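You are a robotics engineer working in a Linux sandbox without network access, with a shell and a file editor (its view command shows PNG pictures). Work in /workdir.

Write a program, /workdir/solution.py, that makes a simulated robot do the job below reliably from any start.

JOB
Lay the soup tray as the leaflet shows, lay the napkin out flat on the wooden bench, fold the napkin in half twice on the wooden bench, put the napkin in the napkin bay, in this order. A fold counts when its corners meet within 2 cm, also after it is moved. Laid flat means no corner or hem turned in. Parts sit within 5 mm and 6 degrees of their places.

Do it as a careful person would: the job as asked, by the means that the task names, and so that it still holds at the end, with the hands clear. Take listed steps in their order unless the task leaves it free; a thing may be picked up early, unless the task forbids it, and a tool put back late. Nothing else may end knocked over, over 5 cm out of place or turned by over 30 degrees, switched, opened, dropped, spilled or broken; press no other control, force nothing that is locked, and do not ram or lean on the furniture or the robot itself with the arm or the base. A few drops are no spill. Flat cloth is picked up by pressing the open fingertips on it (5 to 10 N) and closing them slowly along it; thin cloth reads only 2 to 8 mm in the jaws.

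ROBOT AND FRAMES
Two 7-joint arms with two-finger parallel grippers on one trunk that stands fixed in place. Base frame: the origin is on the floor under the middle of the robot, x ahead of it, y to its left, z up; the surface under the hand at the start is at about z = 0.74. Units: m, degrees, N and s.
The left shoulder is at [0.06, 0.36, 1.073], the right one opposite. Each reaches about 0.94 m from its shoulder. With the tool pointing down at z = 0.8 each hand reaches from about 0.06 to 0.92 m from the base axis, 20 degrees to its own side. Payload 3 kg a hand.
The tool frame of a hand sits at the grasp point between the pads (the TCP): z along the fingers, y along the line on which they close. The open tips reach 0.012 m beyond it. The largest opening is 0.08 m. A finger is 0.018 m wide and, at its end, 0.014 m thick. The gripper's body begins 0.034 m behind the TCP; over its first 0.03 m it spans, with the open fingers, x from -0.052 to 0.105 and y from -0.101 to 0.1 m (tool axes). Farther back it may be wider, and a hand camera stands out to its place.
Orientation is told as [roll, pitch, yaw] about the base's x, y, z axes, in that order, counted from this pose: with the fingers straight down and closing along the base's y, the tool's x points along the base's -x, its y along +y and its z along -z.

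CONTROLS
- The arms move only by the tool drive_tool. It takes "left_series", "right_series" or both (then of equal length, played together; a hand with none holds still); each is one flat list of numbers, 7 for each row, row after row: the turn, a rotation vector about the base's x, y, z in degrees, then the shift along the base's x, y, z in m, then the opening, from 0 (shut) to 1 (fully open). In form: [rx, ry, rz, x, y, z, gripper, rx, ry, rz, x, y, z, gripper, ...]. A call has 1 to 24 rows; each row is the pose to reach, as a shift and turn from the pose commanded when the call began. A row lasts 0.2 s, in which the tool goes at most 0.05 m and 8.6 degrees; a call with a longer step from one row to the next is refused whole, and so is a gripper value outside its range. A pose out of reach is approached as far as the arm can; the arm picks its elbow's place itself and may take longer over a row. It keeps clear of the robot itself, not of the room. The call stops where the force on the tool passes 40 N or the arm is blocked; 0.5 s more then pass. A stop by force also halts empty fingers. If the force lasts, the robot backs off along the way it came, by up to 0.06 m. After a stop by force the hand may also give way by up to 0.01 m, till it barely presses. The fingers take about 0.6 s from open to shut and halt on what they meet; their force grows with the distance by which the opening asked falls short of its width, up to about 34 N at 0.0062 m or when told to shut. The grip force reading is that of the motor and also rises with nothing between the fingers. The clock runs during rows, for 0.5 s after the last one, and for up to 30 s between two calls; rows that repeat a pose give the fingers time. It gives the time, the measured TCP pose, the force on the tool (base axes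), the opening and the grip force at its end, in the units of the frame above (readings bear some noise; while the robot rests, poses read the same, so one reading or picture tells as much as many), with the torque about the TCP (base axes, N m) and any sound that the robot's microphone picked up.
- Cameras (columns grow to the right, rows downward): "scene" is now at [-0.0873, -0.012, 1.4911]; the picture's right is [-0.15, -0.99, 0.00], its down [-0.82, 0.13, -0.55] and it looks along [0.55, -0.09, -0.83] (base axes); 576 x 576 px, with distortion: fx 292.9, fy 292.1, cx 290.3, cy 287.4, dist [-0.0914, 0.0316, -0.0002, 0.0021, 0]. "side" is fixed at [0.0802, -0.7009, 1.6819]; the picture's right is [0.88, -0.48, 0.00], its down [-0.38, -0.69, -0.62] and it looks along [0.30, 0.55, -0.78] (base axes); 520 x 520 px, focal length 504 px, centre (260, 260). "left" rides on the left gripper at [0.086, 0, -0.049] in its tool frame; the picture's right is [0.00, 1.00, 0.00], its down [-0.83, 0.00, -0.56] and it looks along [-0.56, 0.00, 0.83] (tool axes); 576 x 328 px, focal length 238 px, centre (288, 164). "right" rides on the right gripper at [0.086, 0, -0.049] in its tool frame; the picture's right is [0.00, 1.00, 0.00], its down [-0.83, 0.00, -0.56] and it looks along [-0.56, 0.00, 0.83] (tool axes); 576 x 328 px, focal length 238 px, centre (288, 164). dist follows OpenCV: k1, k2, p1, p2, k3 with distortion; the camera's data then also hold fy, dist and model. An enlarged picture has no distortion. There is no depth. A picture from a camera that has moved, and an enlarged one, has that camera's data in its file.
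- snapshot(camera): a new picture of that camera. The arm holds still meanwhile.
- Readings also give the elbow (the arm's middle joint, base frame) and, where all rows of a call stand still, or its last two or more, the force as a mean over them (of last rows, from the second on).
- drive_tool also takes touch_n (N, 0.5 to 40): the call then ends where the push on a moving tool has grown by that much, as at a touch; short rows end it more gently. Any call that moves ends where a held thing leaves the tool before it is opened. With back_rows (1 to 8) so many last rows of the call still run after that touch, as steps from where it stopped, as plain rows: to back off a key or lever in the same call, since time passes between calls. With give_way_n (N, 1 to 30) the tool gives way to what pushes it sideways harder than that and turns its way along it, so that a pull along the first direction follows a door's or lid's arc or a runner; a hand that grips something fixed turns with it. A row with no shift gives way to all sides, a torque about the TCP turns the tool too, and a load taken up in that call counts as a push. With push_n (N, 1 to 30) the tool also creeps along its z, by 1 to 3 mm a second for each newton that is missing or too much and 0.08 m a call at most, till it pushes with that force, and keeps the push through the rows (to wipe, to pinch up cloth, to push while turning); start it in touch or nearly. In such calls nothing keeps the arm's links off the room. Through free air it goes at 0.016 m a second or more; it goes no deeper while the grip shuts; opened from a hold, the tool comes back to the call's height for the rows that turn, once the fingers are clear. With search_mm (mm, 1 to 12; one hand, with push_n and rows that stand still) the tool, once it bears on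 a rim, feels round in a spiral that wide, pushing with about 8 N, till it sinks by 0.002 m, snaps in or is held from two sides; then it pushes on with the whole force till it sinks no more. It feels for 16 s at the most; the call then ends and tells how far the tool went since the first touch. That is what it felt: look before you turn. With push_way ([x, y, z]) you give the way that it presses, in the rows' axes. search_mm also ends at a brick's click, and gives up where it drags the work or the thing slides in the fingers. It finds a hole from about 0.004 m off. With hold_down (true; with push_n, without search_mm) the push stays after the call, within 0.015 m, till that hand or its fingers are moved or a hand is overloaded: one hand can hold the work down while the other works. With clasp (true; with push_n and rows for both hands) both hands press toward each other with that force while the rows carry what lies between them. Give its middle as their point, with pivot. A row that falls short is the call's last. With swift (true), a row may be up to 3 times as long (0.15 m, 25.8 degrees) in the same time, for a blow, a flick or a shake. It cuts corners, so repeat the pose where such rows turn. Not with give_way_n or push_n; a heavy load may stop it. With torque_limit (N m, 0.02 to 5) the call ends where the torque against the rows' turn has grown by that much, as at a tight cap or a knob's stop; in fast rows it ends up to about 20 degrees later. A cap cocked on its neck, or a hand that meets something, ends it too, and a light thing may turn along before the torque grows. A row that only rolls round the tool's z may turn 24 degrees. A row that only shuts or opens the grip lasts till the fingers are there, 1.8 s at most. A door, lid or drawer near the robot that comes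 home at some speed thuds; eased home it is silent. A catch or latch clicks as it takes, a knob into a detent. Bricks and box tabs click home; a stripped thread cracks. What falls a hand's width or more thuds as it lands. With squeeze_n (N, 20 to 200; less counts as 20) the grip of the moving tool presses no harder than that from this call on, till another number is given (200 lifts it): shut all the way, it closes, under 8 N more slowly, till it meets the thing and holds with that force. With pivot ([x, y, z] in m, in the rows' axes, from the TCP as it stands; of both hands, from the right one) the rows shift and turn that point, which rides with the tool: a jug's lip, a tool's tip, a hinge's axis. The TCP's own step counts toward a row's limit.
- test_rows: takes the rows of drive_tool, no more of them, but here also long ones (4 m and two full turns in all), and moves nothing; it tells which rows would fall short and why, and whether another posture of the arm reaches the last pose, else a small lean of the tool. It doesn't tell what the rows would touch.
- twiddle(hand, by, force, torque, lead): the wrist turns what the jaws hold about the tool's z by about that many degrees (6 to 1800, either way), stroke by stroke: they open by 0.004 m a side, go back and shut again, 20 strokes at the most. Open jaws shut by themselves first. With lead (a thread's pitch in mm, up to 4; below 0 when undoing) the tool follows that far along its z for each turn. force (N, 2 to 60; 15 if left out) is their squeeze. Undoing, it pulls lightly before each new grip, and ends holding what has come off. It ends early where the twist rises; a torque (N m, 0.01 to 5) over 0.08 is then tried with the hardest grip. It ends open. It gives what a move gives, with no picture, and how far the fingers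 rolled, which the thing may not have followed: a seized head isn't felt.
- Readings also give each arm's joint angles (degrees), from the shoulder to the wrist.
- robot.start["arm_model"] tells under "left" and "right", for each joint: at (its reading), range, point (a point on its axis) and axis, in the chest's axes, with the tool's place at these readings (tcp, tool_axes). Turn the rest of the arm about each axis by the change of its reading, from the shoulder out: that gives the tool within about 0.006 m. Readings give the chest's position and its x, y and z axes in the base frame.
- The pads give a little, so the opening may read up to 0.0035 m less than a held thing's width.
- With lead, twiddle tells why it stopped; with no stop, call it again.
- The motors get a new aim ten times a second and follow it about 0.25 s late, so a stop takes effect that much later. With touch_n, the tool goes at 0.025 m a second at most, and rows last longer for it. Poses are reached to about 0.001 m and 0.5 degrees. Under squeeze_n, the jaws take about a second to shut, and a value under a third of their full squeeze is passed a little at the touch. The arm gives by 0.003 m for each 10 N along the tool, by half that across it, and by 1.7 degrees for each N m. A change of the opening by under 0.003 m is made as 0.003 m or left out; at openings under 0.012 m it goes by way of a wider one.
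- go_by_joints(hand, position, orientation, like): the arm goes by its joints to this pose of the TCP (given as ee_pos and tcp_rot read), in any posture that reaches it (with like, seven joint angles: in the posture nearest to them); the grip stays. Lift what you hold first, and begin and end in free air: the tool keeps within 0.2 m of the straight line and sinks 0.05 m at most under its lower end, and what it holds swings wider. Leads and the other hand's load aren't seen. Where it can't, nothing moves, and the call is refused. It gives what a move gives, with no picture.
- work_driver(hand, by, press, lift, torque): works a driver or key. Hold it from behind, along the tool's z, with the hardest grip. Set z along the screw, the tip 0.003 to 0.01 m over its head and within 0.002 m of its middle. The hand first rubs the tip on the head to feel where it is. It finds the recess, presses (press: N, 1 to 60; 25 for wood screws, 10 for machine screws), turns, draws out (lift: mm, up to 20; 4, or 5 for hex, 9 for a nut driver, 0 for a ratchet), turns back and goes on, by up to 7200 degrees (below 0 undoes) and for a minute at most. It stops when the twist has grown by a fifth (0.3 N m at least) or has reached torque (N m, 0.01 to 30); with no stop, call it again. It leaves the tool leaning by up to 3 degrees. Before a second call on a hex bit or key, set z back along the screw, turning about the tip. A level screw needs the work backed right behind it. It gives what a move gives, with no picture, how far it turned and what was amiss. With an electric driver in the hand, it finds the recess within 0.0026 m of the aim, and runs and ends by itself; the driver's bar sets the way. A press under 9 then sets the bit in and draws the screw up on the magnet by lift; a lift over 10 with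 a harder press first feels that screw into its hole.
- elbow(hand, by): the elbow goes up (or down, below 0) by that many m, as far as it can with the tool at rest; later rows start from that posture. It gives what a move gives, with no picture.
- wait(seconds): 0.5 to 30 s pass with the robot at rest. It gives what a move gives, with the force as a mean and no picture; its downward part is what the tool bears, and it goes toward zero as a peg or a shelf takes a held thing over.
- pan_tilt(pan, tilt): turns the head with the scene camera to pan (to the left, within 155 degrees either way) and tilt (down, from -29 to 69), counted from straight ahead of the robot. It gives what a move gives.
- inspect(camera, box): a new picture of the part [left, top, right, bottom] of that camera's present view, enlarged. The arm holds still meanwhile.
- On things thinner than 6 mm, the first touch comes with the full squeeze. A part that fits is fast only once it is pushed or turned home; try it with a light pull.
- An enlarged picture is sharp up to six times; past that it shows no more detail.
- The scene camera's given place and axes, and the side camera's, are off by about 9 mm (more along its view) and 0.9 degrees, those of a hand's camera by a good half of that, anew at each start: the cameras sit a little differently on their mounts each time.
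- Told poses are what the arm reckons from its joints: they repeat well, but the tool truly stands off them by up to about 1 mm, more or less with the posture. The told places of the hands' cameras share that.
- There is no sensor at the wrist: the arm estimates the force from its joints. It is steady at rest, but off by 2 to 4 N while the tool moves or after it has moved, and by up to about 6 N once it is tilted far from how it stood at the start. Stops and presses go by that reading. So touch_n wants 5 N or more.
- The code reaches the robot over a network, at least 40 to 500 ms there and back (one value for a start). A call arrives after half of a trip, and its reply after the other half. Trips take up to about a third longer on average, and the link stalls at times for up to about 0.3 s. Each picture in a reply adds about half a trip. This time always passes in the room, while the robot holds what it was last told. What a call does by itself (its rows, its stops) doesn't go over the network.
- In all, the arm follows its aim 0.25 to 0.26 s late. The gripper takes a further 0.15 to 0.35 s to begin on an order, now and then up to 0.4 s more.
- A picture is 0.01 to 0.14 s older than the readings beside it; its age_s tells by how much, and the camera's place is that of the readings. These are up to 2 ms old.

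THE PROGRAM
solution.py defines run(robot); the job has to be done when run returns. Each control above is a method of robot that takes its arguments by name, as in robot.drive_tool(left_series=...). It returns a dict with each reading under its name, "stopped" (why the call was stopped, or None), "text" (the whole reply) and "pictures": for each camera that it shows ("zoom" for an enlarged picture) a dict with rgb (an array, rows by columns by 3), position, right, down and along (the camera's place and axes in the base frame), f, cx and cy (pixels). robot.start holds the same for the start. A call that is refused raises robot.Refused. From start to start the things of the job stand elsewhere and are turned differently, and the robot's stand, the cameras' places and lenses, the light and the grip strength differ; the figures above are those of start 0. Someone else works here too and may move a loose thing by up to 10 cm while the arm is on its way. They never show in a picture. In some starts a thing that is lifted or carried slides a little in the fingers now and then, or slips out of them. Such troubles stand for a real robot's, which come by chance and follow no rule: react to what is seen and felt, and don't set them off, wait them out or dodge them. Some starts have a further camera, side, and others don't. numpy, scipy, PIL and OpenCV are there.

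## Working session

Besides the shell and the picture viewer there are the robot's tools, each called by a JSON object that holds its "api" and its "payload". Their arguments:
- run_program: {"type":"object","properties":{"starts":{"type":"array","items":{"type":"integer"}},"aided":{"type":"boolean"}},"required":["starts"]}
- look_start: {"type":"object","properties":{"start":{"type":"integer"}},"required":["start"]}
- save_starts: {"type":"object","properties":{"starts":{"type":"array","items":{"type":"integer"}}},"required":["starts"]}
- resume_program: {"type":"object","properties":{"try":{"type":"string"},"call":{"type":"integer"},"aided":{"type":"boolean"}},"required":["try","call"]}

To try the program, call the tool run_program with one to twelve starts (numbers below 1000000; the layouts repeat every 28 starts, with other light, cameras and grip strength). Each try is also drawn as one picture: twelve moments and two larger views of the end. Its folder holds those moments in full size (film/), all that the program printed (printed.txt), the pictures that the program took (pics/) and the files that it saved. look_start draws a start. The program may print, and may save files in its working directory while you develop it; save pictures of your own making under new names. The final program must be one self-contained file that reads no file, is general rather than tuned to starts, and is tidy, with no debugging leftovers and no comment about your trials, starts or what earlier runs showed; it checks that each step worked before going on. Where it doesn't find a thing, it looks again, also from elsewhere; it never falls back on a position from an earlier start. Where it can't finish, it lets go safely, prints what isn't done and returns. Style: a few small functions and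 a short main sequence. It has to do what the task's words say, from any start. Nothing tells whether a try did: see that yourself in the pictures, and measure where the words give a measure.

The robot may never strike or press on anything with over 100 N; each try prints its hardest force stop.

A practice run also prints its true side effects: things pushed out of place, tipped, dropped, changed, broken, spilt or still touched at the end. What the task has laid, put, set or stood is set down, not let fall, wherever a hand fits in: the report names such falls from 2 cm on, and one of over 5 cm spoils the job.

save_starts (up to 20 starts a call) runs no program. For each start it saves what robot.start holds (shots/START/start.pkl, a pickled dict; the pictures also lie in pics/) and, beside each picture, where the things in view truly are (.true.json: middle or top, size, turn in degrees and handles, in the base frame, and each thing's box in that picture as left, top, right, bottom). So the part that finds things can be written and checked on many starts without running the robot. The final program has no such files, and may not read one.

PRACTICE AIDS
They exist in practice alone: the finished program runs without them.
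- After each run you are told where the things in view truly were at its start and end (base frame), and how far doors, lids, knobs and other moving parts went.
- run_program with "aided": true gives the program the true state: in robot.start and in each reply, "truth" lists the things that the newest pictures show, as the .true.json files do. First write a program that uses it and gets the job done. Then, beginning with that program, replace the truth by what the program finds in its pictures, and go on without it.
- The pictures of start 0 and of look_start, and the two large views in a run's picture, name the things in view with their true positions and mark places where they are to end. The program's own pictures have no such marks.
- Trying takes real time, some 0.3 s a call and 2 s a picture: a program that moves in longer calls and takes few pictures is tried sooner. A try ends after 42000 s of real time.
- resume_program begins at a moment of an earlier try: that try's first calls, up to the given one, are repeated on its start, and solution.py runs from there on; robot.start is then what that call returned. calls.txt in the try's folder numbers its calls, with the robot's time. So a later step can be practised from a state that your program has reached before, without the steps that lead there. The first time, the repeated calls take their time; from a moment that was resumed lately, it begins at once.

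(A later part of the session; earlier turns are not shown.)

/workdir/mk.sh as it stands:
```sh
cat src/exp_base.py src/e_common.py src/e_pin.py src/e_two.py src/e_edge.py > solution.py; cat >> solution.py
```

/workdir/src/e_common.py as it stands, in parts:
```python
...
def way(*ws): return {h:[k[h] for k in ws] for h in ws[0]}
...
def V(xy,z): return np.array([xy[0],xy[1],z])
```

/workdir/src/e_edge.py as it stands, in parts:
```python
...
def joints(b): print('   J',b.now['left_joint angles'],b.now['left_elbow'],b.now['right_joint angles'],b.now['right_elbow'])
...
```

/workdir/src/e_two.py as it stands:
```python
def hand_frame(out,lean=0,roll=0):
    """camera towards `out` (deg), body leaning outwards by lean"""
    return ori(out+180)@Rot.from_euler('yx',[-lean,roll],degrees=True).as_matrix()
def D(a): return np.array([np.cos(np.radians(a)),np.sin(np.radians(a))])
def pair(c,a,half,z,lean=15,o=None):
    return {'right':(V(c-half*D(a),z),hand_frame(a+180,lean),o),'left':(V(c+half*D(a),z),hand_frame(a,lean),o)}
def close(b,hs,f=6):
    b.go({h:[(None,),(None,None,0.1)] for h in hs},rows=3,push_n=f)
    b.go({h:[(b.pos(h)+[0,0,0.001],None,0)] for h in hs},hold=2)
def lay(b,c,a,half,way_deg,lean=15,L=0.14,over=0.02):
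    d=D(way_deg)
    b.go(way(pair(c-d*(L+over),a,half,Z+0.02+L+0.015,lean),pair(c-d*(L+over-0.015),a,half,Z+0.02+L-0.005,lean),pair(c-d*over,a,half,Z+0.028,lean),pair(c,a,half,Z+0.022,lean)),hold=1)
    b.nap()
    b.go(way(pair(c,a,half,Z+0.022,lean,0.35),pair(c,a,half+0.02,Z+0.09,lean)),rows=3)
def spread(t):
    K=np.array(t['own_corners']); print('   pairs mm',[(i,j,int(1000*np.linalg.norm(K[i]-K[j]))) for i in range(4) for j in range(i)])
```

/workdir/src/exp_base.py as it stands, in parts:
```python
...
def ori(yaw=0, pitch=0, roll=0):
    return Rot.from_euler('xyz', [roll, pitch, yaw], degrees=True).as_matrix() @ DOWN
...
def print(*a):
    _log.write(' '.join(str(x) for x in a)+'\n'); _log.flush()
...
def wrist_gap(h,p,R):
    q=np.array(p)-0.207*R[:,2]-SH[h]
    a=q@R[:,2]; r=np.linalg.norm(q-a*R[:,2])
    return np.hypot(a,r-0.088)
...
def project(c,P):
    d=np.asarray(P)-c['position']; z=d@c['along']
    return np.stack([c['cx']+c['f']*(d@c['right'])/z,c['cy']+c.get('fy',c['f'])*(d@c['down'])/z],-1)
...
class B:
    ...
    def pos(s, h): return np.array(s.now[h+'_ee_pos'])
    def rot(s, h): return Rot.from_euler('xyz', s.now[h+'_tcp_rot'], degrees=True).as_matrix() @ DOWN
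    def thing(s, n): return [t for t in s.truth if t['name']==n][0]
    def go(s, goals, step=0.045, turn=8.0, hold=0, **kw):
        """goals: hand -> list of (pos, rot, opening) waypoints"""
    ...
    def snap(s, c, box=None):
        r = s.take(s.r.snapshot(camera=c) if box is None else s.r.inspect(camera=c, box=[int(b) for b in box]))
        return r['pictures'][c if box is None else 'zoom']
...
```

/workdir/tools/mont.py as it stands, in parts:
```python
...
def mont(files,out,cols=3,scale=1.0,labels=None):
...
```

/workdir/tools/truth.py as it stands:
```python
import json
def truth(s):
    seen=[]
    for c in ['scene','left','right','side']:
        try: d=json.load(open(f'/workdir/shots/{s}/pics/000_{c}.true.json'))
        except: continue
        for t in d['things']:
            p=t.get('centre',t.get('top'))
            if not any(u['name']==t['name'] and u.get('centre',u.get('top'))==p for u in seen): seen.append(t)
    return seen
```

View /workdir/view/a.png

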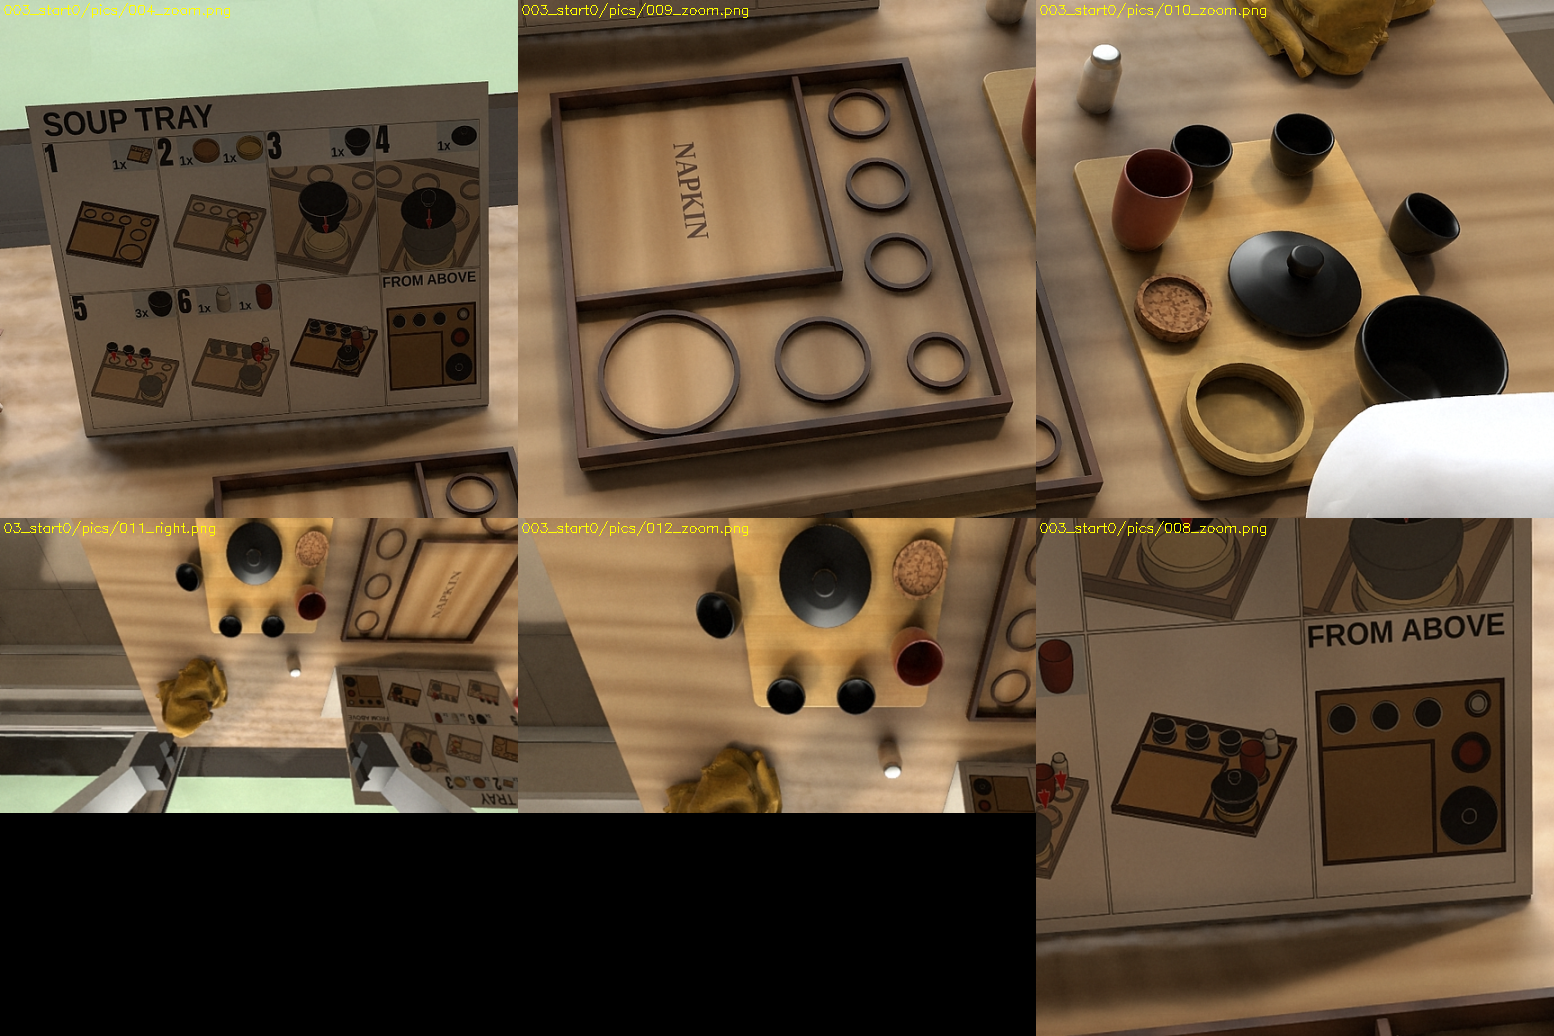

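```bash
cd /workdir && python -c "
import pickle,numpy as np,sys
sys.path.insert(0,'tools')
from truth import truth
for s in range(28):
    d=pickle.load(open(f'shots/{s}/start.pkl','rb'))
    p=d['pictures']
    T={t['name']:t for t in truth(s)}
    tr=T['soup tray']; lf=T.get('tray leaflet'); 
    print(s,[(k,v['rgb'].shape[:2],round(v['f']),'D' if 'dist' in v else '') for k,v in p.items() if k!='left'],tr['centre'][:2],tr['yaw'],lf['centre'][:2],lf['yaw'],np.round(d['right_ee_pos'],2),np.round(d['left_ee_pos'],2))
print(d['arm_model'])
"
```

```text
0 [('scene', (576, 576), 293, 'D'), ('right', (328, 576), 238, ''), ('side', (520, 520), 504, '')] [0.437, -0.112] 179.0 [0.782, -0.052] -92.0 [ 0.6  -0.23  1.08] [0.5  0.17 1.02]
1 [('scene', (576, 576), 237, 'D'), ('right', (328, 576), 238, ''), ('side', (520, 520), 575, '')] [0.436, -0.153] -178.0 [0.78, -0.171] -90.0 [ 0.52 -0.3   1.01] [0.52 0.18 1.04]
2 [('scene', (576, 576), 276, 'D'), ('right', (328, 576), 238, ''), ('side', (520, 520), 480, '')] [0.454, -0.131] -90.0 [0.765, 0.02] -96.0 [ 0.62 -0.21  1.01] [0.6  0.23 1.05]
3 [('scene', (576, 576), 300, 'D'), ('right', (328, 576), 238, ''), ('side', (520, 520), 496, '')] [0.492, -0.069] -87.0 [0.817, -0.114] -82.0 [ 0.47 -0.23  1.09] [0.54 0.2  1.07]
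4 [('scene', (576, 576), 265, 'D'), ('right', (328, 576), 238, ''), ('side', (520, 520), 556, '')] [0.407, -0.07] -90.0 [0.731, -0.099] -91.0 [ 0.55 -0.25  1.08] [0.58 0.22 1.04]
5 [('scene', (576, 576), 253, 'D'), ('right', (328, 576), 238, ''), ('side', (520, 520), 458, '')] [0.422, -0.096] -95.0 [0.706, -0.007] -91.0 [ 0.63 -0.23  1.03] [0.5  0.15 1.  ]
6 [('scene', (576, 576), 293, 'D'), ('right', (328, 576), 238, ''), ('side', (520, 520), 613, '')] [0.454, -0.077] -97.0 [0.785, -0.052] -101.0 [ 0.62 -0.23  1.08] [0.6  0.34 1.07]
7 [('scene', (576, 576), 262, 'D'), ('right', (328, 576), 238, ''), ('side', (520, 520), 556, '')] [0.43, -0.229] 174.0 [0.753, -0.102] -92.0 [ 0.5  -0.37  1.02] [0.41 0.06 1.07]
8 [('scene', (576, 576), 320, 'D'), ('right', (328, 576), 238, ''), ('side', (520, 520), 466, '')] [0.478, -0.122] -167.0 [0.835, -0.112] -94.0 [ 0.52 -0.27  1.06] [0.51 0.18 1.05]
9 [('scene', (576, 576), 308, 'D'), ('right', (328, 576), 238, ''), ('side', (520, 520), 714, '')] [0.44, -0.137] -97.0 [0.75, -0.097] -83.0 [ 0.57 -0.28  1.02] [0.63 0.28 1.07]
10 [('scene', (576, 576), 306, 'D'), ('right', (328, 576), 238, ''), ('side', (520, 520), 447, '')] [0.431, -0.054] -79.0 [0.762, -0.066] -82.0 [ 0.62 -0.3   1.07] [0.55 0.29 1.08]
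11 [('scene', (576, 576), 267, 'D'), ('right', (328, 576), 238, ''), ('side', (520, 520), 603, '')] [0.439, 0.071] -75.0 [0.778, 0.003] -88.0 [ 0.57 -0.1   0.99] [0.44 0.28 1.04]
12 [('scene', (576, 576), 252, 'D'), ('right', (328, 576), 238, ''), ('side', (520, 520), 706, '')] [0.433, -0.073] 5.0 [0.768, -0.049] -81.0 [ 0.64 -0.22  1.05] [0.61 0.28 1.05]
13 [('scene', (576, 576), 315, 'D'), ('right', (328, 576), 238, ''), ('side', (520, 520), 513, '')] [0.462, -0.02] 87.0 [0.773, -0.177] -94.0 [ 0.54 -0.17  1.05] [0.54 0.27 1.05]
14 [('scene', (576, 576), 272, 'D'), ('right', (328, 576), 238, ''), ('side', (520, 520), 436, '')] [0.488, -0.162] -99.0 [0.809, -0.105] -84.0 [ 0.57 -0.37  0.98] [0.59 0.19 1.  ]
15 [('scene', (576, 576), 299, 'D'), ('right', (328, 576), 238, ''), ('side', (520, 520), 577, '')] [0.434, -0.018] 180.0 [0.777, -0.057] -81.0 [ 0.61 -0.21  1.05] [0.6  0.21 1.01]
16 [('scene', (576, 576), 236, 'D'), ('right', (328, 576), 238, ''), ('side', (520, 520), 517, '')] [0.485, -0.08] -89.0 [0.808, -0.026] -83.0 [ 0.64 -0.17  1.01] [0.48 0.27 1.03]
17 [('scene', (576, 576), 278, 'D'), ('right', (328, 576), 238, ''), ('side', (520, 520), 679, '')] [0.415, -0.021] -96.0 [0.779, -0.047] -97.0 [ 0.55 -0.24  1.05] [0.6  0.24 1.03]
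18 [('scene', (576, 576), 282, 'D'), ('right', (328, 576), 238, ''), ('side', (520, 520), 714, '')] [0.432, -0.034] -179.0 [0.76, -0.019] -96.0 [ 0.53 -0.18  1.08] [0.6  0.34 0.98]
19 [('scene', (576, 576), 257, 'D'), ('right', (328, 576), 238, ''), ('side', (520, 520), 714, '')] [0.486, -0.167] -96.0 [0.788, -0.267] -91.0 [ 0.6  -0.32  1.04] [0.63 0.19 1.02]
20 [('scene', (576, 576), 284, 'D'), ('right', (328, 576), 238, ''), ('side', (520, 520), 428, '')] [0.401, -0.097] -90.0 [0.767, -0.072] -85.0 [ 0.49 -0.18  1.02] [0.54 0.17 1.03]
21 [('scene', (576, 576), 256, 'D'), ('right', (328, 576), 238, ''), ('side', (520, 520), 714, '')] [0.446, -0.054] 100.0 [0.783, -0.066] -100.0 [ 0.63 -0.29  1.06] [0.58 0.25 1.05]
22 [('scene', (576, 576), 320, 'D'), ('right', (328, 576), 238, ''), ('side', (520, 520), 591, '')] [0.479, -0.099] 107.0 [0.807, -0.134] -96.0 [ 0.65 -0.23  1.04] [0.65 0.25 1.06]
23 [('scene', (576, 576), 242, 'D'), ('right', (328, 576), 238, ''), ('side', (520, 520), 714, '')] [0.482, -0.157] 105.0 [0.835, -0.19] -102.0 [ 0.49 -0.22  1.06] [0.62 0.21 0.98]
24 [('scene', (576, 576), 304, 'D'), ('right', (328, 576), 238, ''), ('side', (520, 520), 621, '')] [0.44, -0.137] -82.0 [0.778, -0.193] -97.0 [ 0.42 -0.31  1.02] [0.64 0.16 1.  ]
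25 [('scene', (576, 576), 260, 'D'), ('right', (328, 576), 238, ''), ('side', (520, 520), 437, '')] [0.504, -0.088] 95.0 [0.835, -0.103] -82.0 [ 0.6  -0.34  1.07] [0.58 0.16 1.04]
26 [('scene', (576, 576), 262, 'D'), ('right', (328, 576), 238, ''), ('side', (520, 520), 582, '')] [0.422, -0.038] -83.0 [0.754, -0.103] -94.0 [ 0.6  -0.3   1.03] [0.56 0.22 1.  ]
27 [('scene', (576, 576), 322, 'D'), ('right', (328, 576), 238, ''), ('side', (520, 520), 498, '')] [0.412, -0.153] -89.0 [0.776, -0.127] -74.0 [ 0.62 -0.3   1.02] [0.49 0.18 1.07]
{'left': {'at': [14.83, -13.46, 7.39, 133.76, 2.02, 59.57, 21.07], 'range': [[-164.0, 164.0], [-99.0, 99.0], [-164.0, 164.0], [6.0, 174.0], [-164.0, 164.0], [-33.0, 179.0], [-209.0, 119.0]], 'point': [[0.06, 0.36, 0.0], [0.06, 0.36, 0.0], [-0.0111, 0.3788, 0.3073], [0.0631, 0.3482, 0.3264], [0.4102, 0.2118, 0.2032], [0.4102, 0.2118, 0.2032], [0.4924, 0.1802, 0.0963]], 'axis': [[0.0, 0.0, -1.0], [0.256, 0.9667, 0.0], [0.225, -0.0596, -0.9725], [0.3748, 0.9266, 0.0299], [-0.8052, 0.3093, 0.5059], [0.3583, 0.9336, -0.0005], [-0.0004, 0.0007, 1.0]], 'slides': [False, False, False, False, False, False, False], 'tcp': [0.4925, 0.1801, -0.0037], 'tool_axes': [[-1.0, -0.0012, -0.0004], [-0.0012, 1.0, -0.0007], [0.0004, -0.0007, -1.0]]}, 'right': {'at': [5.25, 5.62, 1.25, 119.19, -0.14, 55.18, 6.65], 'range': [[-164.0, 164.0], [-99.0, 99.0], [-164.0, 164.0], [6.0, 174.0], [-164.0, 164.0], [-33.0, 179.0], [-209.0, 119.0]], 'point': [[0.06, -0.36, 0.0], [0.06, -0.36, 0.0], [0.0908, -0.3572, 0.3145], [0.1724, -0.3479, 0.3064], [0.5324, -0.3066, 0.1549], [0.5324, -0.3066, 0.1549], [0.6199, -0.2965, 0.048]], 'axis': [[0.0, 0.0, 1.0], [-0.0915, 0.9958, 0.0], [0.0976, 0.009, 0.9952], [-0.1131, 0.9936, 0.0021], [0.8157, 0.0941, -0.5708], [-0.1145, 0.9934,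 0.0001], [0.0003, 0.0001, -1.0]], 'slides': [False, False, False, False, False, False, False], 'tcp': [0.6199, -0.2965, -0.052], 'tool_axes': [[-1.0, 0.0013, -0.0003], [0.0013, 1.0, 0.0001], [0.0003, 0.0001, -1.0]]}}
```

```bash
cd /workdir
bash mk.sh <<'E'
CAM=np.array([0.086,0,-0.049]); AL=np.array([-0.56,0,0.83])/np.hypot(.56,.83)
def view(t,dist,yaw,slant):
    R=Rot.from_euler('z',yaw,degrees=True).as_matrix()@ori(0,34-slant)
    return np.array(t)-dist*(R@AL)-R@CAM,R
def run(robot):
    b=B(robot); out=[]
    def shot(h,tag,box=None):
        c=dict(b.snap(h,box)); c['truth']=b.truth; c['tcp']=(b.pos(h),b.rot(h)); c['tag']=tag; out.append(c)
    def at(h,*a):
        p,R=view(*a); print(a,wrist_gap(h,p,R))
        b.go({h:[(p,R,1)]},hold=1); joints(b)
    p,R=view((0.45,-0.05,.74),0.48,0,0); pl,Rl=view((0.76,0.36,.74),0.42,0,25)
    up={h:(V(b.pos(h),1.1),) for h in ('left','right')}
    b.go(way(up,{'right':(p,R,1),'left':(pl,Rl,1)}),hold=1)
    shot('right','over'); shot('left','heap')
    t=np.array(b.thing('soup tray')['centre'])
    at('right',t,0.36,100,15); shot('right','tray')
    at('right',t,0.36,0,20); shot('right','tray')
    W=(0.48,-0.47,0.75)
    at('right',W,0.42,90,25); shot('right','ware'); shot('right','ware',(96,40,480,259))
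    at('right',W,0.42,0,0); shot('right','ware'); shot('right','ware',(96,40,480,259))
    at('right',W,0.42,-70,25); shot('right','ware'); shot('right','ware',(96,40,480,259))
    at('left',t,0.40,-90,20); shot('left','tray')
    at('left',t,0.40,0,15); shot('left','tray')
    pickle.dump(out,open('data.pkl','wb'))
E
```

```text
(no output)
```

{"api": "run_program", "payload": {"starts": [0,1,5,12,13,26], "aided": true}}

```text
start 0: the program ran to its end; ended at 26 s after 20 calls; force stops 0; side effects: none; picture: runs/036_start0/film.png
truly, at the start (base frame, m): soup tray middle [0.437, -0.112, 0.751], turned 179.0 degrees; straw bowl stand middle [0.308, -0.379, 0.762], turned -90.0 degrees; clay soup bowl middle [0.313, -0.507, 0.781], turned -90.0 degrees; soup bowl lid middle [0.423, -0.463, 0.771], turned -90.0 degrees; sauce dish middle [0.555, -0.424, 0.767], turned -90.0 degrees; sauce dish middle [0.556, -0.514, 0.767], turned -90.0 degrees; sauce dish middle [0.459, -0.584, 0.762], turned 88.0 degrees; cork coaster middle [0.414, -0.359, 0.757], turned -90.0 degrees; red clay tumbler middle [0.498, -0.358, 0.786], turned -90.0 degrees; salt shaker middle [0.662, -0.369, 0.769], turned -43.0 degrees; napkin middle [0.795, 0.342, 0.754], its own corners [[0.754, 0.314, 0.741], [0.715, 0.382, 0.741], [0.784, 0.447, 0.75], [0.878, 0.253, 0.741]], 35% lying open; wooden bench top [0.63, -0.1, 0.74], turned -90.0 degrees; napkin bay top [0.499, -0.066, 0.746], turned 179.0 degrees; tray leaflet middle [0.782, -0.052, 0.873], turned -92.0 degrees; table ware board middle [0.42, -0.445, 0.745], turned -90.0 degrees
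truly, at the end (base frame, m): soup tray middle [0.437, -0.112, 0.751], turned 179.0 degrees; straw bowl stand middle [0.308, -0.379, 0.762], turned -90.0 degrees; clay soup bowl middle [0.313, -0.507, 0.781], turned -90.0 degrees; soup bowl lid middle [0.423, -0.463, 0.771], turned -90.0 degrees; sauce dish middle [0.555, -0.424, 0.767], turned -90.0 degrees; sauce dish middle [0.556, -0.514, 0.767], turned -90.0 degrees; sauce dish middle [0.459, -0.584, 0.762], turned 88.0 degrees; cork coaster middle [0.414, -0.359, 0.757], turned -90.0 degrees; red clay tumbler middle [0.498, -0.358, 0.786], turned -90.0 degrees; salt shaker middle [0.662, -0.369, 0.769], turned -43.0 degrees; napkin middle [0.795, 0.342, 0.754], its own corners [[0.754, 0.314, 0.741], [0.715, 0.382, 0.741], [0.784, 0.447, 0.75], [0.878, 0.253, 0.741]], 35% lying open; wooden bench top [0.63, -0.1, 0.74], turned -90.0 degrees; napkin bay top [0.499, -0.066, 0.746], turned 179.0 degrees; table ware board middle [0.42, -0.445, 0.745], turned -90.0 degrees; tray leaflet middle [0.782, -0.052, 0.873], turned -92.0 degrees

start 1: the program ran to its end; ended at 30 s after 20 calls; force stops 0; side effects: none; picture: runs/036_start1/film.png
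truly, at the start (base frame, m): soup tray middle [0.436, -0.153, 0.751], turned -178.0 degrees; straw bowl stand middle [0.281, -0.448, 0.762], turned -131.0 degrees; clay soup bowl middle [0.294, -0.688, 0.777], turned -140.0 degrees; soup bowl lid middle [0.443, -0.563, 0.771], turned -90.0 degrees; sauce dish middle [0.644, -0.555, 0.757], turned 13.0 degrees; sauce dish middle [0.577, -0.662, 0.767], turned 66.0 degrees; sauce dish middle [0.498, -0.635, 0.767], turned -90.0 degrees; cork coaster middle [0.43, -0.409, 0.754], turned 9.0 degrees; red clay tumbler middle [0.518, -0.459, 0.786], turned -90.0 degrees; salt shaker middle [0.656, -0.468, 0.769], turned -126.0 degrees; napkin middle [0.785, 0.268, 0.756], its own corners [[0.752, 0.24, 0.741], [0.739, 0.266, 0.772], [0.724, 0.328, 0.741], [0.876, 0.213, 0.741]], 28% lying open; wooden bench top [0.63, -0.2, 0.74], turned -90.0 degrees; napkin bay top [0.497, -0.105, 0.746], turned -178.0 degrees; tray leaflet middle [0.78, -0.171, 0.873], turned -90.0 degrees; table ware board middle [0.44, -0.545, 0.745], turned -90.0 degrees
truly, at the end (base frame, m): soup tray middle [0.436, -0.153, 0.751], turned -178.0 degrees; straw bowl stand middle [0.281, -0.448, 0.762], turned -131.0 degrees; clay soup bowl middle [0.294, -0.688, 0.777], turned -140.0 degrees; soup bowl lid middle [0.443, -0.563, 0.771], turned -90.0 degrees; sauce dish middle [0.644, -0.555, 0.757], turned 13.0 degrees; sauce dish middle [0.577, -0.662, 0.767], turned 66.0 degrees; sauce dish middle [0.498, -0.635, 0.767], turned -90.0 degrees; cork coaster middle [0.43, -0.409, 0.754], turned 9.0 degrees; red clay tumbler middle [0.518, -0.459, 0.786], turned -90.0 degrees; salt shaker middle [0.656, -0.468, 0.769], turned -126.0 degrees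; napkin middle [0.785, 0.268, 0.756], its own corners [[0.752, 0.24, 0.741], [0.739, 0.266, 0.772], [0.724, 0.328, 0.741], [0.876, 0.213, 0.741]], 28% lying open; wooden bench top [0.63, -0.2, 0.74], turned -90.0 degrees; napkin bay top [0.497, -0.105, 0.746], turned -178.0 degrees; table ware board middle [0.44, -0.545, 0.745], turned -90.0 degrees; tray leaflet middle [0.78, -0.171, 0.873], turned -90.0 degrees

start 5: the program ran to its end; ended at 36 s after 20 calls; force stops 0; side effects: none; picture: runs/036_start5/film.png
truly, at the start (base frame, m): soup tray middle [0.422, -0.096, 0.751], turned -95.0 degrees; straw bowl stand middle [0.294, -0.4, 0.762], turned 126.0 degrees; clay soup bowl middle [0.288, -0.564, 0.781], turned -72.0 degrees; soup bowl lid middle [0.443, -0.463, 0.771], turned -90.0 degrees; sauce dish middle [0.658, -0.497, 0.757], turned -161.0 degrees; sauce dish middle [0.572, -0.581, 0.762], turned 173.0 degrees; sauce dish middle [0.392, -0.589, 0.763], turned 172.0 degrees; cork coaster middle [0.459, -0.348, 0.757], turned 71.0 degrees; red clay tumbler middle [0.584, -0.498, 0.786], turned -1.0 degrees; salt shaker middle [0.671, -0.373, 0.769], turned 136.0 degrees; napkin middle [0.798, 0.344, 0.754], its own corners [[0.763, 0.317, 0.741], [0.714, 0.378, 0.742], [0.771, 0.426, 0.744], [0.888, 0.259, 0.741]], 34% lying open; wooden bench top [0.63, -0.1, 0.74], turned -90.0 degrees; napkin bay top [0.381, -0.03, 0.746], turned -95.0 degrees; tray leaflet middle [0.706, -0.007, 0.873], turned -91.0 degrees; table ware board middle [0.44, -0.445, 0.745], turned -90.0 degrees
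truly, at the end (base frame, m): soup tray middle [0.422, -0.096, 0.751], turned -95.0 degrees; straw bowl stand middle [0.294, -0.4, 0.762], turned 126.0 degrees; clay soup bowl middle [0.288, -0.564, 0.781], turned -72.0 degrees; soup bowl lid middle [0.443, -0.463, 0.771], turned -90.0 degrees; sauce dish middle [0.658, -0.497, 0.757], turned -161.0 degrees; sauce dish middle [0.572, -0.581, 0.762], turned 173.0 degrees; sauce dish middle [0.392, -0.589, 0.763], turned 172.0 degrees; cork coaster middle [0.459, -0.348, 0.757], turned 71.0 degrees; red clay tumbler middle [0.584, -0.498, 0.786], turned -1.0 degrees; salt shaker middle [0.671, -0.373, 0.769], turned 136.0 degrees; napkin middle [0.798, 0.344, 0.754], its own corners [[0.763, 0.317, 0.741], [0.714, 0.378, 0.742], [0.771, 0.426, 0.744], [0.888, 0.259, 0.741]], 34% lying open; wooden bench top [0.63, -0.1, 0.74], turned -90.0 degrees; napkin bay top [0.381, -0.03, 0.746], turned -95.0 degrees; table ware board middle [0.44, -0.445, 0.745], turned -90.0 degrees; tray leaflet middle [0.706, -0.007, 0.873], turned -91.0 degrees

start 12: the program ran to its end; ended at 27 s after 20 calls; force stops 0; side effects: none; picture: runs/036_start12/film.png
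truly, at the start (base frame, m): soup tray middle [0.433, -0.073, 0.751], turned 5.0 degrees; straw bowl stand middle [0.305, -0.374, 0.762], turned 52.0 degrees; clay soup bowl middle [0.305, -0.55, 0.781], turned 17.0 degrees; soup bowl lid middle [0.443, -0.463, 0.771], turned -90.0 degrees; sauce dish middle [0.602, -0.441, 0.767], turned 36.0 degrees; sauce dish middle [0.547, -0.539, 0.767], turned 5.0 degrees; sauce dish middle [0.464, -0.589, 0.757], turned 120.0 degrees; cork coaster middle [0.425, -0.344, 0.757], turned 43.0 degrees; red clay tumbler middle [0.518, -0.359, 0.786], turned -90.0 degrees; salt shaker middle [0.646, -0.365, 0.756], turned 85.0 degrees; napkin middle [0.852, 0.368, 0.756], its own corners [[0.838, 0.331, 0.741], [0.773, 0.366, 0.748], [0.772, 0.421, 0.743], [0.939, 0.353, 0.741]], 27% lying open; wooden bench top [0.63, -0.1, 0.74], turned -90.0 degrees; napkin bay top [0.375, -0.125, 0.746], turned 5.0 degrees; tray leaflet middle [0.768, -0.049, 0.873], turned -81.0 degrees; table ware board middle [0.44, -0.445, 0.745], turned -90.0 degrees
truly, at the end (base frame, m): soup tray middle [0.433, -0.073, 0.751], turned 5.0 degrees; straw bowl stand middle [0.305, -0.374, 0.762], turned 52.0 degrees; clay soup bowl middle [0.305, -0.55, 0.781], turned 17.0 degrees; soup bowl lid middle [0.443, -0.463, 0.771], turned -90.0 degrees; sauce dish middle [0.602, -0.441, 0.767], turned 36.0 degrees; sauce dish middle [0.547, -0.539, 0.767], turned 5.0 degrees; sauce dish middle [0.464, -0.589, 0.757], turned 120.0 degrees; cork coaster middle [0.425, -0.344, 0.757], turned 43.0 degrees; red clay tumbler middle [0.518, -0.359, 0.786], turned -90.0 degrees; salt shaker middle [0.646, -0.365, 0.756], turned 85.0 degrees; napkin middle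 [0.852, 0.368, 0.756], its own corners [[0.838, 0.331, 0.741], [0.773, 0.366, 0.748], [0.772, 0.421, 0.743], [0.939, 0.353, 0.741]], 27% lying open; wooden bench top [0.63, -0.1, 0.74], turned -90.0 degrees; napkin bay top [0.375, -0.125, 0.746], turned 5.0 degrees; table ware board middle [0.44, -0.445, 0.745], turned -90.0 degrees; tray leaflet middle [0.768, -0.049, 0.873], turned -81.0 degrees

start 13: the program ran to its end; ended at 27 s after 20 calls; force stops 0; side effects: none; picture: runs/036_start13/film.png
truly, at the start (base frame, m): soup tray middle [0.462, -0.02, 0.751], turned 87.0 degrees; straw bowl stand middle [0.328, -0.379, 0.762], turned -90.0 degrees; clay soup bowl middle [0.284, -0.579, 0.778], turned 178.0 degrees; soup bowl lid middle [0.443, -0.463, 0.771], turned -90.0 degrees; sauce dish middle [0.681, -0.464, 0.757], turned 21.0 degrees; sauce dish middle [0.541, -0.559, 0.767], turned 68.0 degrees; sauce dish middle [0.413, -0.584, 0.762], turned -105.0 degrees; cork coaster middle [0.434, -0.359, 0.757], turned -90.0 degrees; red clay tumbler middle [0.518, -0.359, 0.786], turned -90.0 degrees; salt shaker middle [0.65, -0.393, 0.757], turned 80.0 degrees; napkin middle [0.815, 0.351, 0.755], its own corners [[0.795, 0.305, 0.741], [0.729, 0.351, 0.741], [0.773, 0.383, 0.772], [0.936, 0.32, 0.742]], 33% lying open; wooden bench top [0.63, -0.1, 0.74], turned -90.0 degrees; napkin bay top [0.505, -0.085, 0.746], turned 87.0 degrees; tray leaflet middle [0.773, -0.177, 0.873], turned -94.0 degrees; table ware board middle [0.44, -0.445, 0.745], turned -90.0 degrees
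truly, at the end (base frame, m): soup tray middle [0.462, -0.02, 0.751], turned 87.0 degrees; straw bowl stand middle [0.328, -0.379, 0.762], turned -90.0 degrees; clay soup bowl middle [0.284, -0.579, 0.778], turned 178.0 degrees; soup bowl lid middle [0.443, -0.463, 0.771], turned -90.0 degrees; sauce dish middle [0.681, -0.464, 0.757], turned 21.0 degrees; sauce dish middle [0.541, -0.559, 0.767], turned 68.0 degrees; sauce dish middle [0.413, -0.584, 0.762], turned -105.0 degrees; cork coaster middle [0.434, -0.359, 0.757], turned -90.0 degrees; red clay tumbler middle [0.518, -0.359, 0.786], turned -90.0 degrees; salt shaker middle [0.65, -0.393, 0.757], turned 80.0 degrees; napkin middle [0.815, 0.351, 0.755], its own corners [[0.795, 0.305, 0.741], [0.729, 0.351, 0.741], [0.773, 0.383, 0.772], [0.936, 0.32, 0.742]], 33% lying open; wooden bench top [0.63, -0.1, 0.74], turned -90.0 degrees; napkin bay top [0.505, -0.085, 0.746], turned 87.0 degrees; table ware board middle [0.44, -0.445, 0.745], turned -90.0 degrees; tray leaflet middle [0.773, -0.177, 0.873], turned -94.0 degrees

start 26: the program ran to its end; ended at 27 s after 20 calls; force stops 0; side effects: none; picture: runs/036_start26/film.png
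truly, at the start (base frame, m): soup tray middle [0.422, -0.038, 0.751], turned -83.0 degrees; straw bowl stand middle [0.313, -0.315, 0.76], turned 165.0 degrees; clay soup bowl middle [0.301, -0.506, 0.781], turned -178.0 degrees; soup bowl lid middle [0.443, -0.463, 0.771], turned -90.0 degrees; sauce dish middle [0.588, -0.348, 0.767], turned -84.0 degrees; sauce dish middle [0.576, -0.46, 0.767], turned 56.0 degrees; sauce dish middle [0.491, -0.588, 0.762], turned -174.0 degrees; cork coaster middle [0.423, -0.314, 0.755], turned 130.0 degrees; red clay tumbler middle [0.657, -0.486, 0.776], turned -170.0 degrees; salt shaker middle [0.671, -0.414, 0.769], turned 59.0 degrees; napkin middle [0.776, 0.39, 0.756], its own corners [[0.737, 0.376, 0.741], [0.705, 0.445, 0.741], [0.741, 0.46, 0.752], [0.858, 0.278, 0.741]], 32% lying open; wooden bench top [0.63, -0.1, 0.74], turned -90.0 degrees; napkin bay top [0.368, 0.018, 0.746], turned -83.0 degrees; tray leaflet middle [0.754, -0.103, 0.873], turned -94.0 degrees; table ware board middle [0.44, -0.445, 0.745], turned -90.0 degrees
truly, at the end (base frame, m): soup tray middle [0.422, -0.038, 0.751], turned -83.0 degrees; straw bowl stand middle [0.313, -0.315, 0.76], turned 165.0 degrees; clay soup bowl middle [0.301, -0.506, 0.781], turned -178.0 degrees; soup bowl lid middle [0.443, -0.463, 0.771], turned -90.0 degrees; sauce dish middle [0.588, -0.348, 0.767], turned -84.0 degrees; sauce dish middle [0.576, -0.46, 0.767], turned 56.0 degrees; sauce dish middle [0.491, -0.588, 0.762], turned -174.0 degrees; cork coaster middle [0.423, -0.314, 0.755], turned 130.0 degrees; red clay tumbler middle [0.657, -0.486, 0.776], turned -170.0 degrees; salt shaker middle [0.671, -0.414, 0.769], turned 59.0 degrees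; napkin middle [0.776, 0.39, 0.756], its own corners [[0.737, 0.376, 0.741], [0.705, 0.445, 0.741], [0.741, 0.46, 0.752], [0.858, 0.278, 0.741]], 32% lying open; wooden bench top [0.63, -0.1, 0.74], turned -90.0 degrees; napkin bay top [0.368, 0.018, 0.746], turned -83.0 degrees; table ware board middle [0.44, -0.445, 0.745], turned -90.0 degrees; tray leaflet middle [0.754, -0.103, 0.873], turned -94.0 degrees
```

```bash
cd /workdir && cat > tools/data.py <<'E'
import pickle,glob,cv2,numpy as np
def load(run): return pickle.load(open(f'/workdir/runs/{run}/data.pkl','rb'))
def bgr(c): return np.ascontiguousarray(c['rgb'][...,::-1])
E
python -c "
import sys; sys.path.insert(0,'tools')
from data import *; from mont import mont
d=load('036_start5')
mont([bgr(c) for c in d],'view/a.png',3,1.0,[c['tag'] for c in d])
"; grep -v '^go' runs/036_start5/log.txt | cut -c1-220; ls runs/036_start5/pics | head -20
```

```text
(array([ 0.422, -0.096,  0.751]), 0.36, 100, 15) 0.41230319245978236
   J [7.0, 14.9, -7.8, 99.2, 2.0, 74.9, -1.5] [0.2199, 0.352, 1.357] [20.2, -11.1, 18.3, 137.0, -14.7, 63.6, -54.3] [0.0661, -0.3302, 1.398]
(array([ 0.422, -0.096,  0.751]), 0.36, 0, 20) 0.39668440280459166
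   J [7.0, 14.9, -7.8, 99.2, 2.0, 74.9, -1.5] [0.2199, 0.352, 1.357] [15.3, -15.5, 20.9, 140.3, 14.6, 66.4, 27.7] [0.0429, -0.3339, 1.3979]
((0.48, -0.47, 0.75), 0.42, 90, 25) 0.4164952515869299
   J [7.0, 14.9, -7.8, 99.2, 2.0, 74.9, -1.5] [0.2199, 0.352, 1.357] [2.7, -16.4, -25.4, 136.0, -18.6, 57.0, -102.2] [0.044, -0.3962, 1.3971]
((0.48, -0.47, 0.75), 0.42, 0, 0) 0.5643818671354364
   J [7.0, 14.9, -7.8, 99.2, 2.0, 74.9, -1.5] [0.2199, 0.352, 1.357] [3.2, 9.5, -14.6, 103.4, -4.6, 101.1, -11.2] [0.192, -0.3731, 1.3719]
((0.48, -0.47, 0.75), 0.42, -70, 25) 0.3735499190820858
   J [7.0, 14.9, -7.8, 99.2, 2.0, 74.9, -1.5] [0.2199, 0.352, 1.357] [0.8, -26.3, -6.2, 145.1, 5.7, 64.9, 62.8] [-0.0068, -0.3699, 1.393]
(array([ 0.422, -0.096,  0.751]), 0.4, -90, 20) 0.5245260999318047
   J [32.0, 4.6, 18.7, 113.3, -10.9, 73.7, -35.0] [0.133, 0.2829, 1.3817] [0.9, -26.3, -6.2, 145.0, 5.8, 64.9, 62.7] [-0.006, -0.3698, 1.393]
(array([ 0.422, -0.096,  0.751]), 0.4, 0, 15) 0.5533685073271276
   J [34.8, 9.7, 16.0, 106.5, 12.2, 76.5, 47.0] [0.1551, 0.266, 1.371] [0.9, -26.2, -6.2, 145.0, 5.8, 64.9, 62.7] [-0.006, -0.3698, 1.393]
000_left.json
000_left.png
000_right.json
000_right.png
000_scene.json
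000_scene.png
000_side.json
000_side.png
002_right.json
002_right.png
003_left.json
003_left.png
006_right.json
006_right.png
008_right.json
008_right.png
011_right.json
011_right.png
012_zoom.json
012_zoom.png
```

View /workdir/view/a.png

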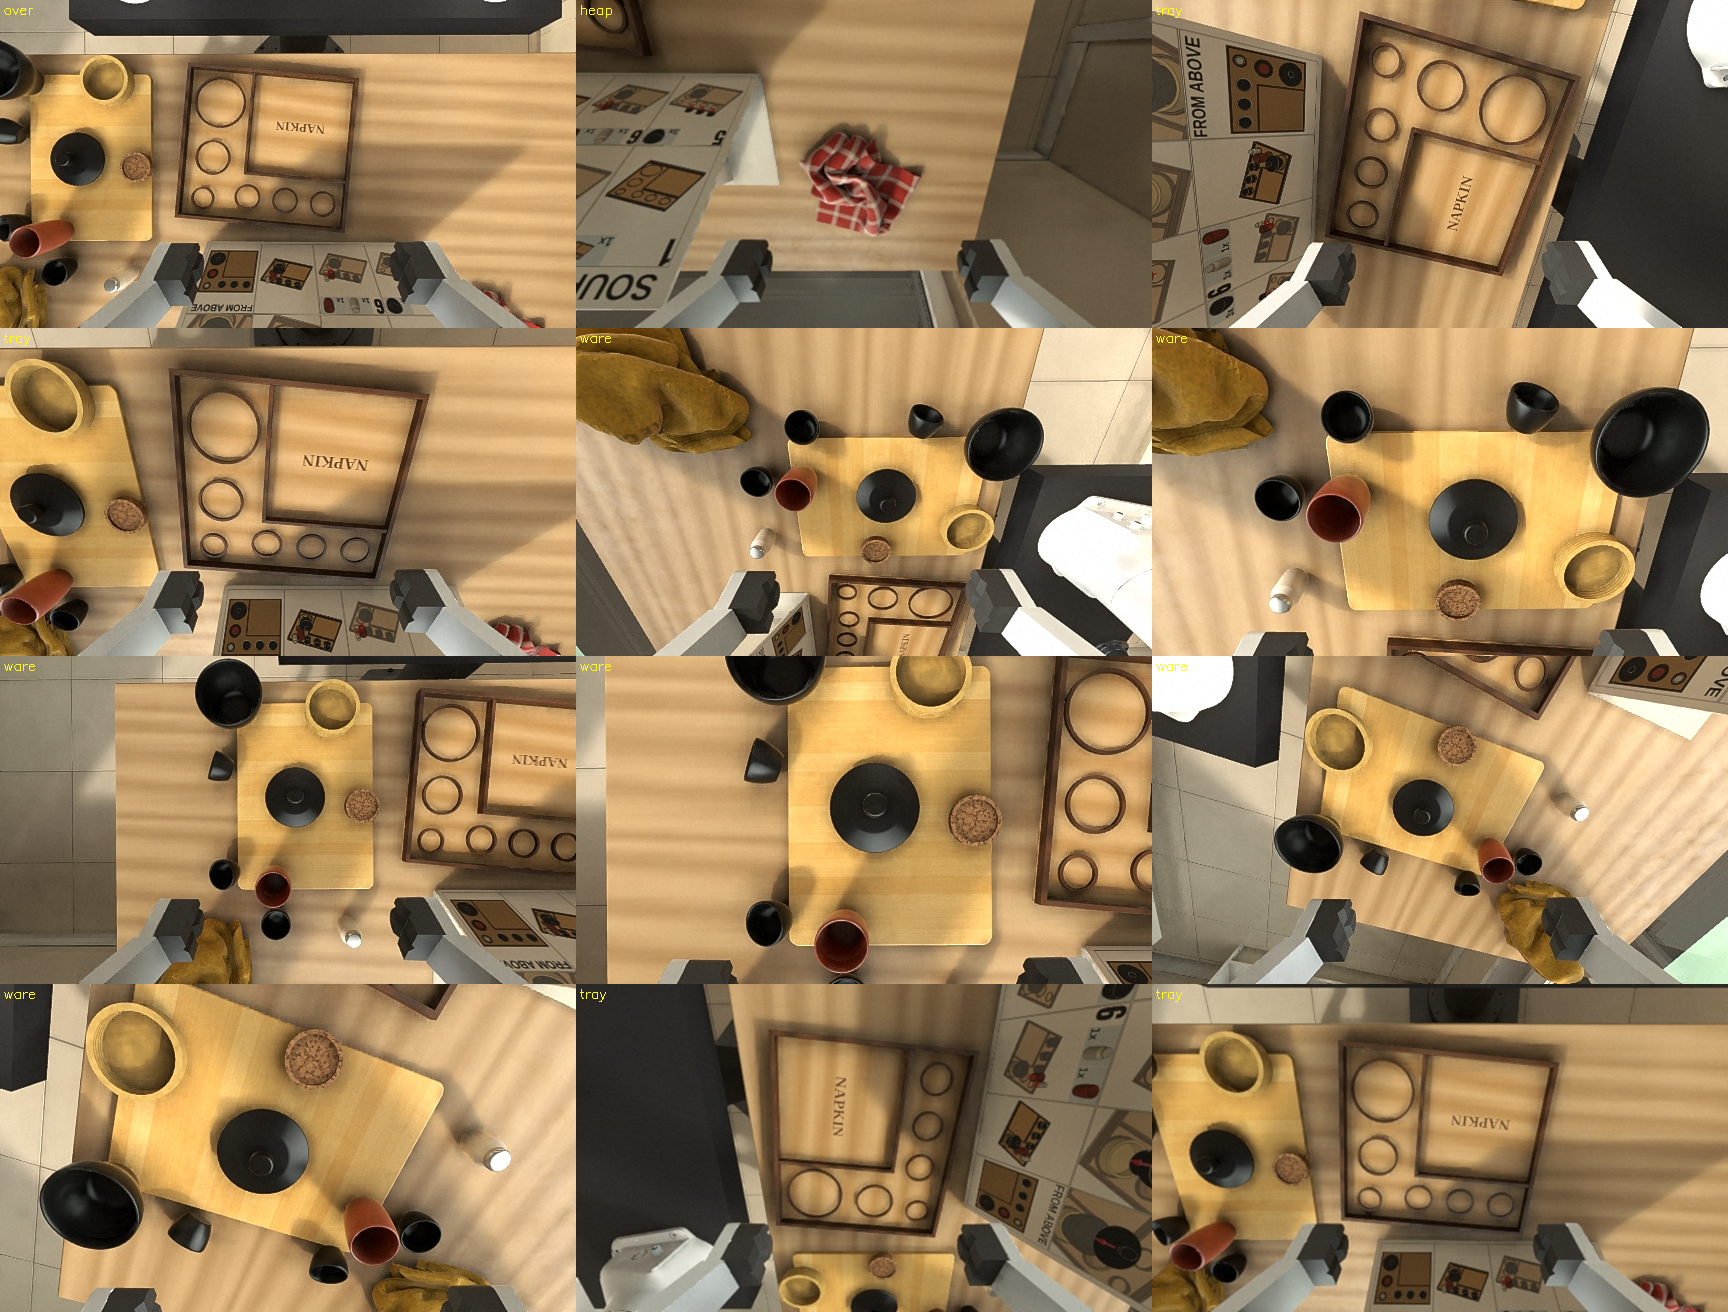

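```bash
cd /workdir && cat > src/e_view.py <<'E'
CAM=np.array([0.086,0,-0.049]); AL=np.array([-0.56,0,0.83])/np.hypot(.56,.83)
def view(t,dist,yaw,slant):
    R=Rot.from_euler('z',yaw,degrees=True).as_matrix()@ori(0,34-slant)
    return np.array(t)-dist*(R@AL)-R@CAM,R
E
sed -i 's#src/e_edge.py#src/e_edge.py src/e_view.py#' mk.sh
bash mk.sh <<'E'
def run(robot):
    b=B(robot); out=[]
    T={}
    for t in b.truth: T.setdefault(t['name'],t)
    def shot(h,tag,box=None):
        c=dict(b.snap(h,box)); c['truth']=b.truth; c['tcp']=(b.pos(h),b.rot(h)); c['tag']=tag; out.append(c); return c
    def at(h,*a):
        p,R=view(*a); print(a,wrist_gap(h,p,R))
        b.go({h:[(V(b.pos(h),max(b.pos(h)[2],1.05)),),(V(p,max(p[2],1.05)),R,1),(p,)]},hold=1); joints(b)
    def zoomto(c,P,size,tag):
        uv=project(c,np.array(P)); r=max(28,size/2*c['f']/((np.array(P)-c['position'])@c['along']))
        w=r*576/328; u=np.clip(uv[0],w,576-w); v=np.clip(uv[1],r,328-r)
        shot('right',tag,(u-w,v-r,u+w,v+r))
    b.go({'left':[([0.5,0.45,1.1],)]})
    t=np.array(T['soup tray']['centre'])
    at('right',t,0.36,100,15); shot('right','tray')
    at('right',t,0.36,0,20); shot('right','tray')
    at('right',t,0.36,-60,5); c=shot('right','tray')
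    for d in [(-.09,.1),(-.09,-.1),(.09,-.1)]: zoomto(c,t+[d[0],d[1],0],0.13,'trayzoom')
    at('right',t+[-.08,0,0],0.33,-90,62); c=shot('right','tray')
    for d in [(-.1,.09),(-.1,-.04),(-.1,-.12)]: zoomto(c,t+[d[0],d[1],0],0.07,'trayzoom')
    for n in ['straw bowl stand','cork coaster','red clay tumbler','soup bowl lid']:
        zoomto(c,T[n]['centre'],T[n]['size'][0]*1.1+.02,n)
    at('right',(0.45,-0.48,0.77),0.33,90,65); c=shot('right','ware')
    for n in ['straw bowl stand','clay soup bowl','cork coaster','red clay tumbler','soup bowl lid','sauce dish','salt shaker']:
        zoomto(c,T[n]['centre'],max(T[n]['size'])*1.0+.02,n)
    at('right',(0.42,-0.44,0.77),0.25,0,10); c=shot('right','ware')
    for n in ['straw bowl stand','clay soup bowl','cork coaster','red clay tumbler','soup bowl lid','sauce dish']:
        zoomto(c,T[n]['centre'],max(T[n]['size'])*1.1+.02,n)
    pickle.dump(out,open('data.pkl','wb'))
E
```

```text
(no output)
```

{"api": "run_program", "payload": {"starts": [0], "aided": true}}

```text
start 0: the program ran to its end; ended at 32 s after 37 calls; force stops 0; side effects: none; picture: runs/037_start0/film.png
truly, at the start (base frame, m): soup tray middle [0.437, -0.112, 0.751], turned 179.0 degrees; straw bowl stand middle [0.308, -0.379, 0.762], turned -90.0 degrees; clay soup bowl middle [0.313, -0.507, 0.781], turned -90.0 degrees; soup bowl lid middle [0.423, -0.463, 0.771], turned -90.0 degrees; sauce dish middle [0.555, -0.424, 0.767], turned -90.0 degrees; sauce dish middle [0.556, -0.514, 0.767], turned -90.0 degrees; sauce dish middle [0.459, -0.584, 0.762], turned 88.0 degrees; cork coaster middle [0.414, -0.359, 0.757], turned -90.0 degrees; red clay tumbler middle [0.498, -0.358, 0.786], turned -90.0 degrees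; salt shaker middle [0.662, -0.369, 0.769], turned -43.0 degrees; napkin middle [0.795, 0.342, 0.754], its own corners [[0.754, 0.314, 0.741], [0.715, 0.382, 0.741], [0.784, 0.447, 0.75], [0.878, 0.253, 0.741]], 35% lying open; wooden bench top [0.63, -0.1, 0.74], turned -90.0 degrees; napkin bay top [0.499, -0.066, 0.746], turned 179.0 degrees; tray leaflet middle [0.782, -0.052, 0.873], turned -92.0 degrees; table ware board middle [0.42, -0.445, 0.745], turned -90.0 degrees
truly, at the end (base frame, m): soup tray middle [0.437, -0.112, 0.751], turned 179.0 degrees; straw bowl stand middle [0.308, -0.379, 0.762], turned -90.0 degrees; clay soup bowl middle [0.313, -0.507, 0.781], turned -90.0 degrees; soup bowl lid middle [0.423, -0.463, 0.771], turned -90.0 degrees; sauce dish middle [0.555, -0.424, 0.767], turned -90.0 degrees; sauce dish middle [0.556, -0.514, 0.767], turned -90.0 degrees; sauce dish middle [0.459, -0.584, 0.762], turned 88.0 degrees; cork coaster middle [0.414, -0.359, 0.757], turned -90.0 degrees; red clay tumbler middle [0.498, -0.358, 0.786], turned -90.0 degrees; salt shaker middle [0.662, -0.369, 0.769], turned -43.0 degrees; napkin middle [0.795, 0.342, 0.754], its own corners [[0.754, 0.314, 0.741], [0.715, 0.382, 0.741], [0.784, 0.447, 0.75], [0.878, 0.253, 0.741]], 35% lying open; wooden bench top [0.63, -0.1, 0.74], turned -90.0 degrees; napkin bay top [0.499, -0.066, 0.746], turned 179.0 degrees; table ware board middle [0.42, -0.445, 0.745], turned -90.0 degrees; yellow t-shirt middle [0.769, -0.635, 0.775], its own corners (two of the hem, then the upper outer ends) [[0.689, -0.63, 0.742], [0.764, -0.612, 0.741], [0.786, -0.733, 0.741], [0.709, -0.562, 0.743]], the middle of its top edge [0.861, -0.687, 0.742], 17% lying open
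```

```bash
cd /workdir && python -c "
import sys; sys.path.insert(0,'tools')
from data import *; from mont import mont
d=load('037_start0')
I=[3,7,8,9,10,11,12,13,16,17,18,19,20,21,23,24,25,27]
mont([bgr(d[i]) for i in I],'view/a.png',3,1.0,[str(i)+d[i]['tag'] for i in I])
"; grep SHORT runs/037_start0/log.txt | cut -c1-220
```

```text
(no output)
```

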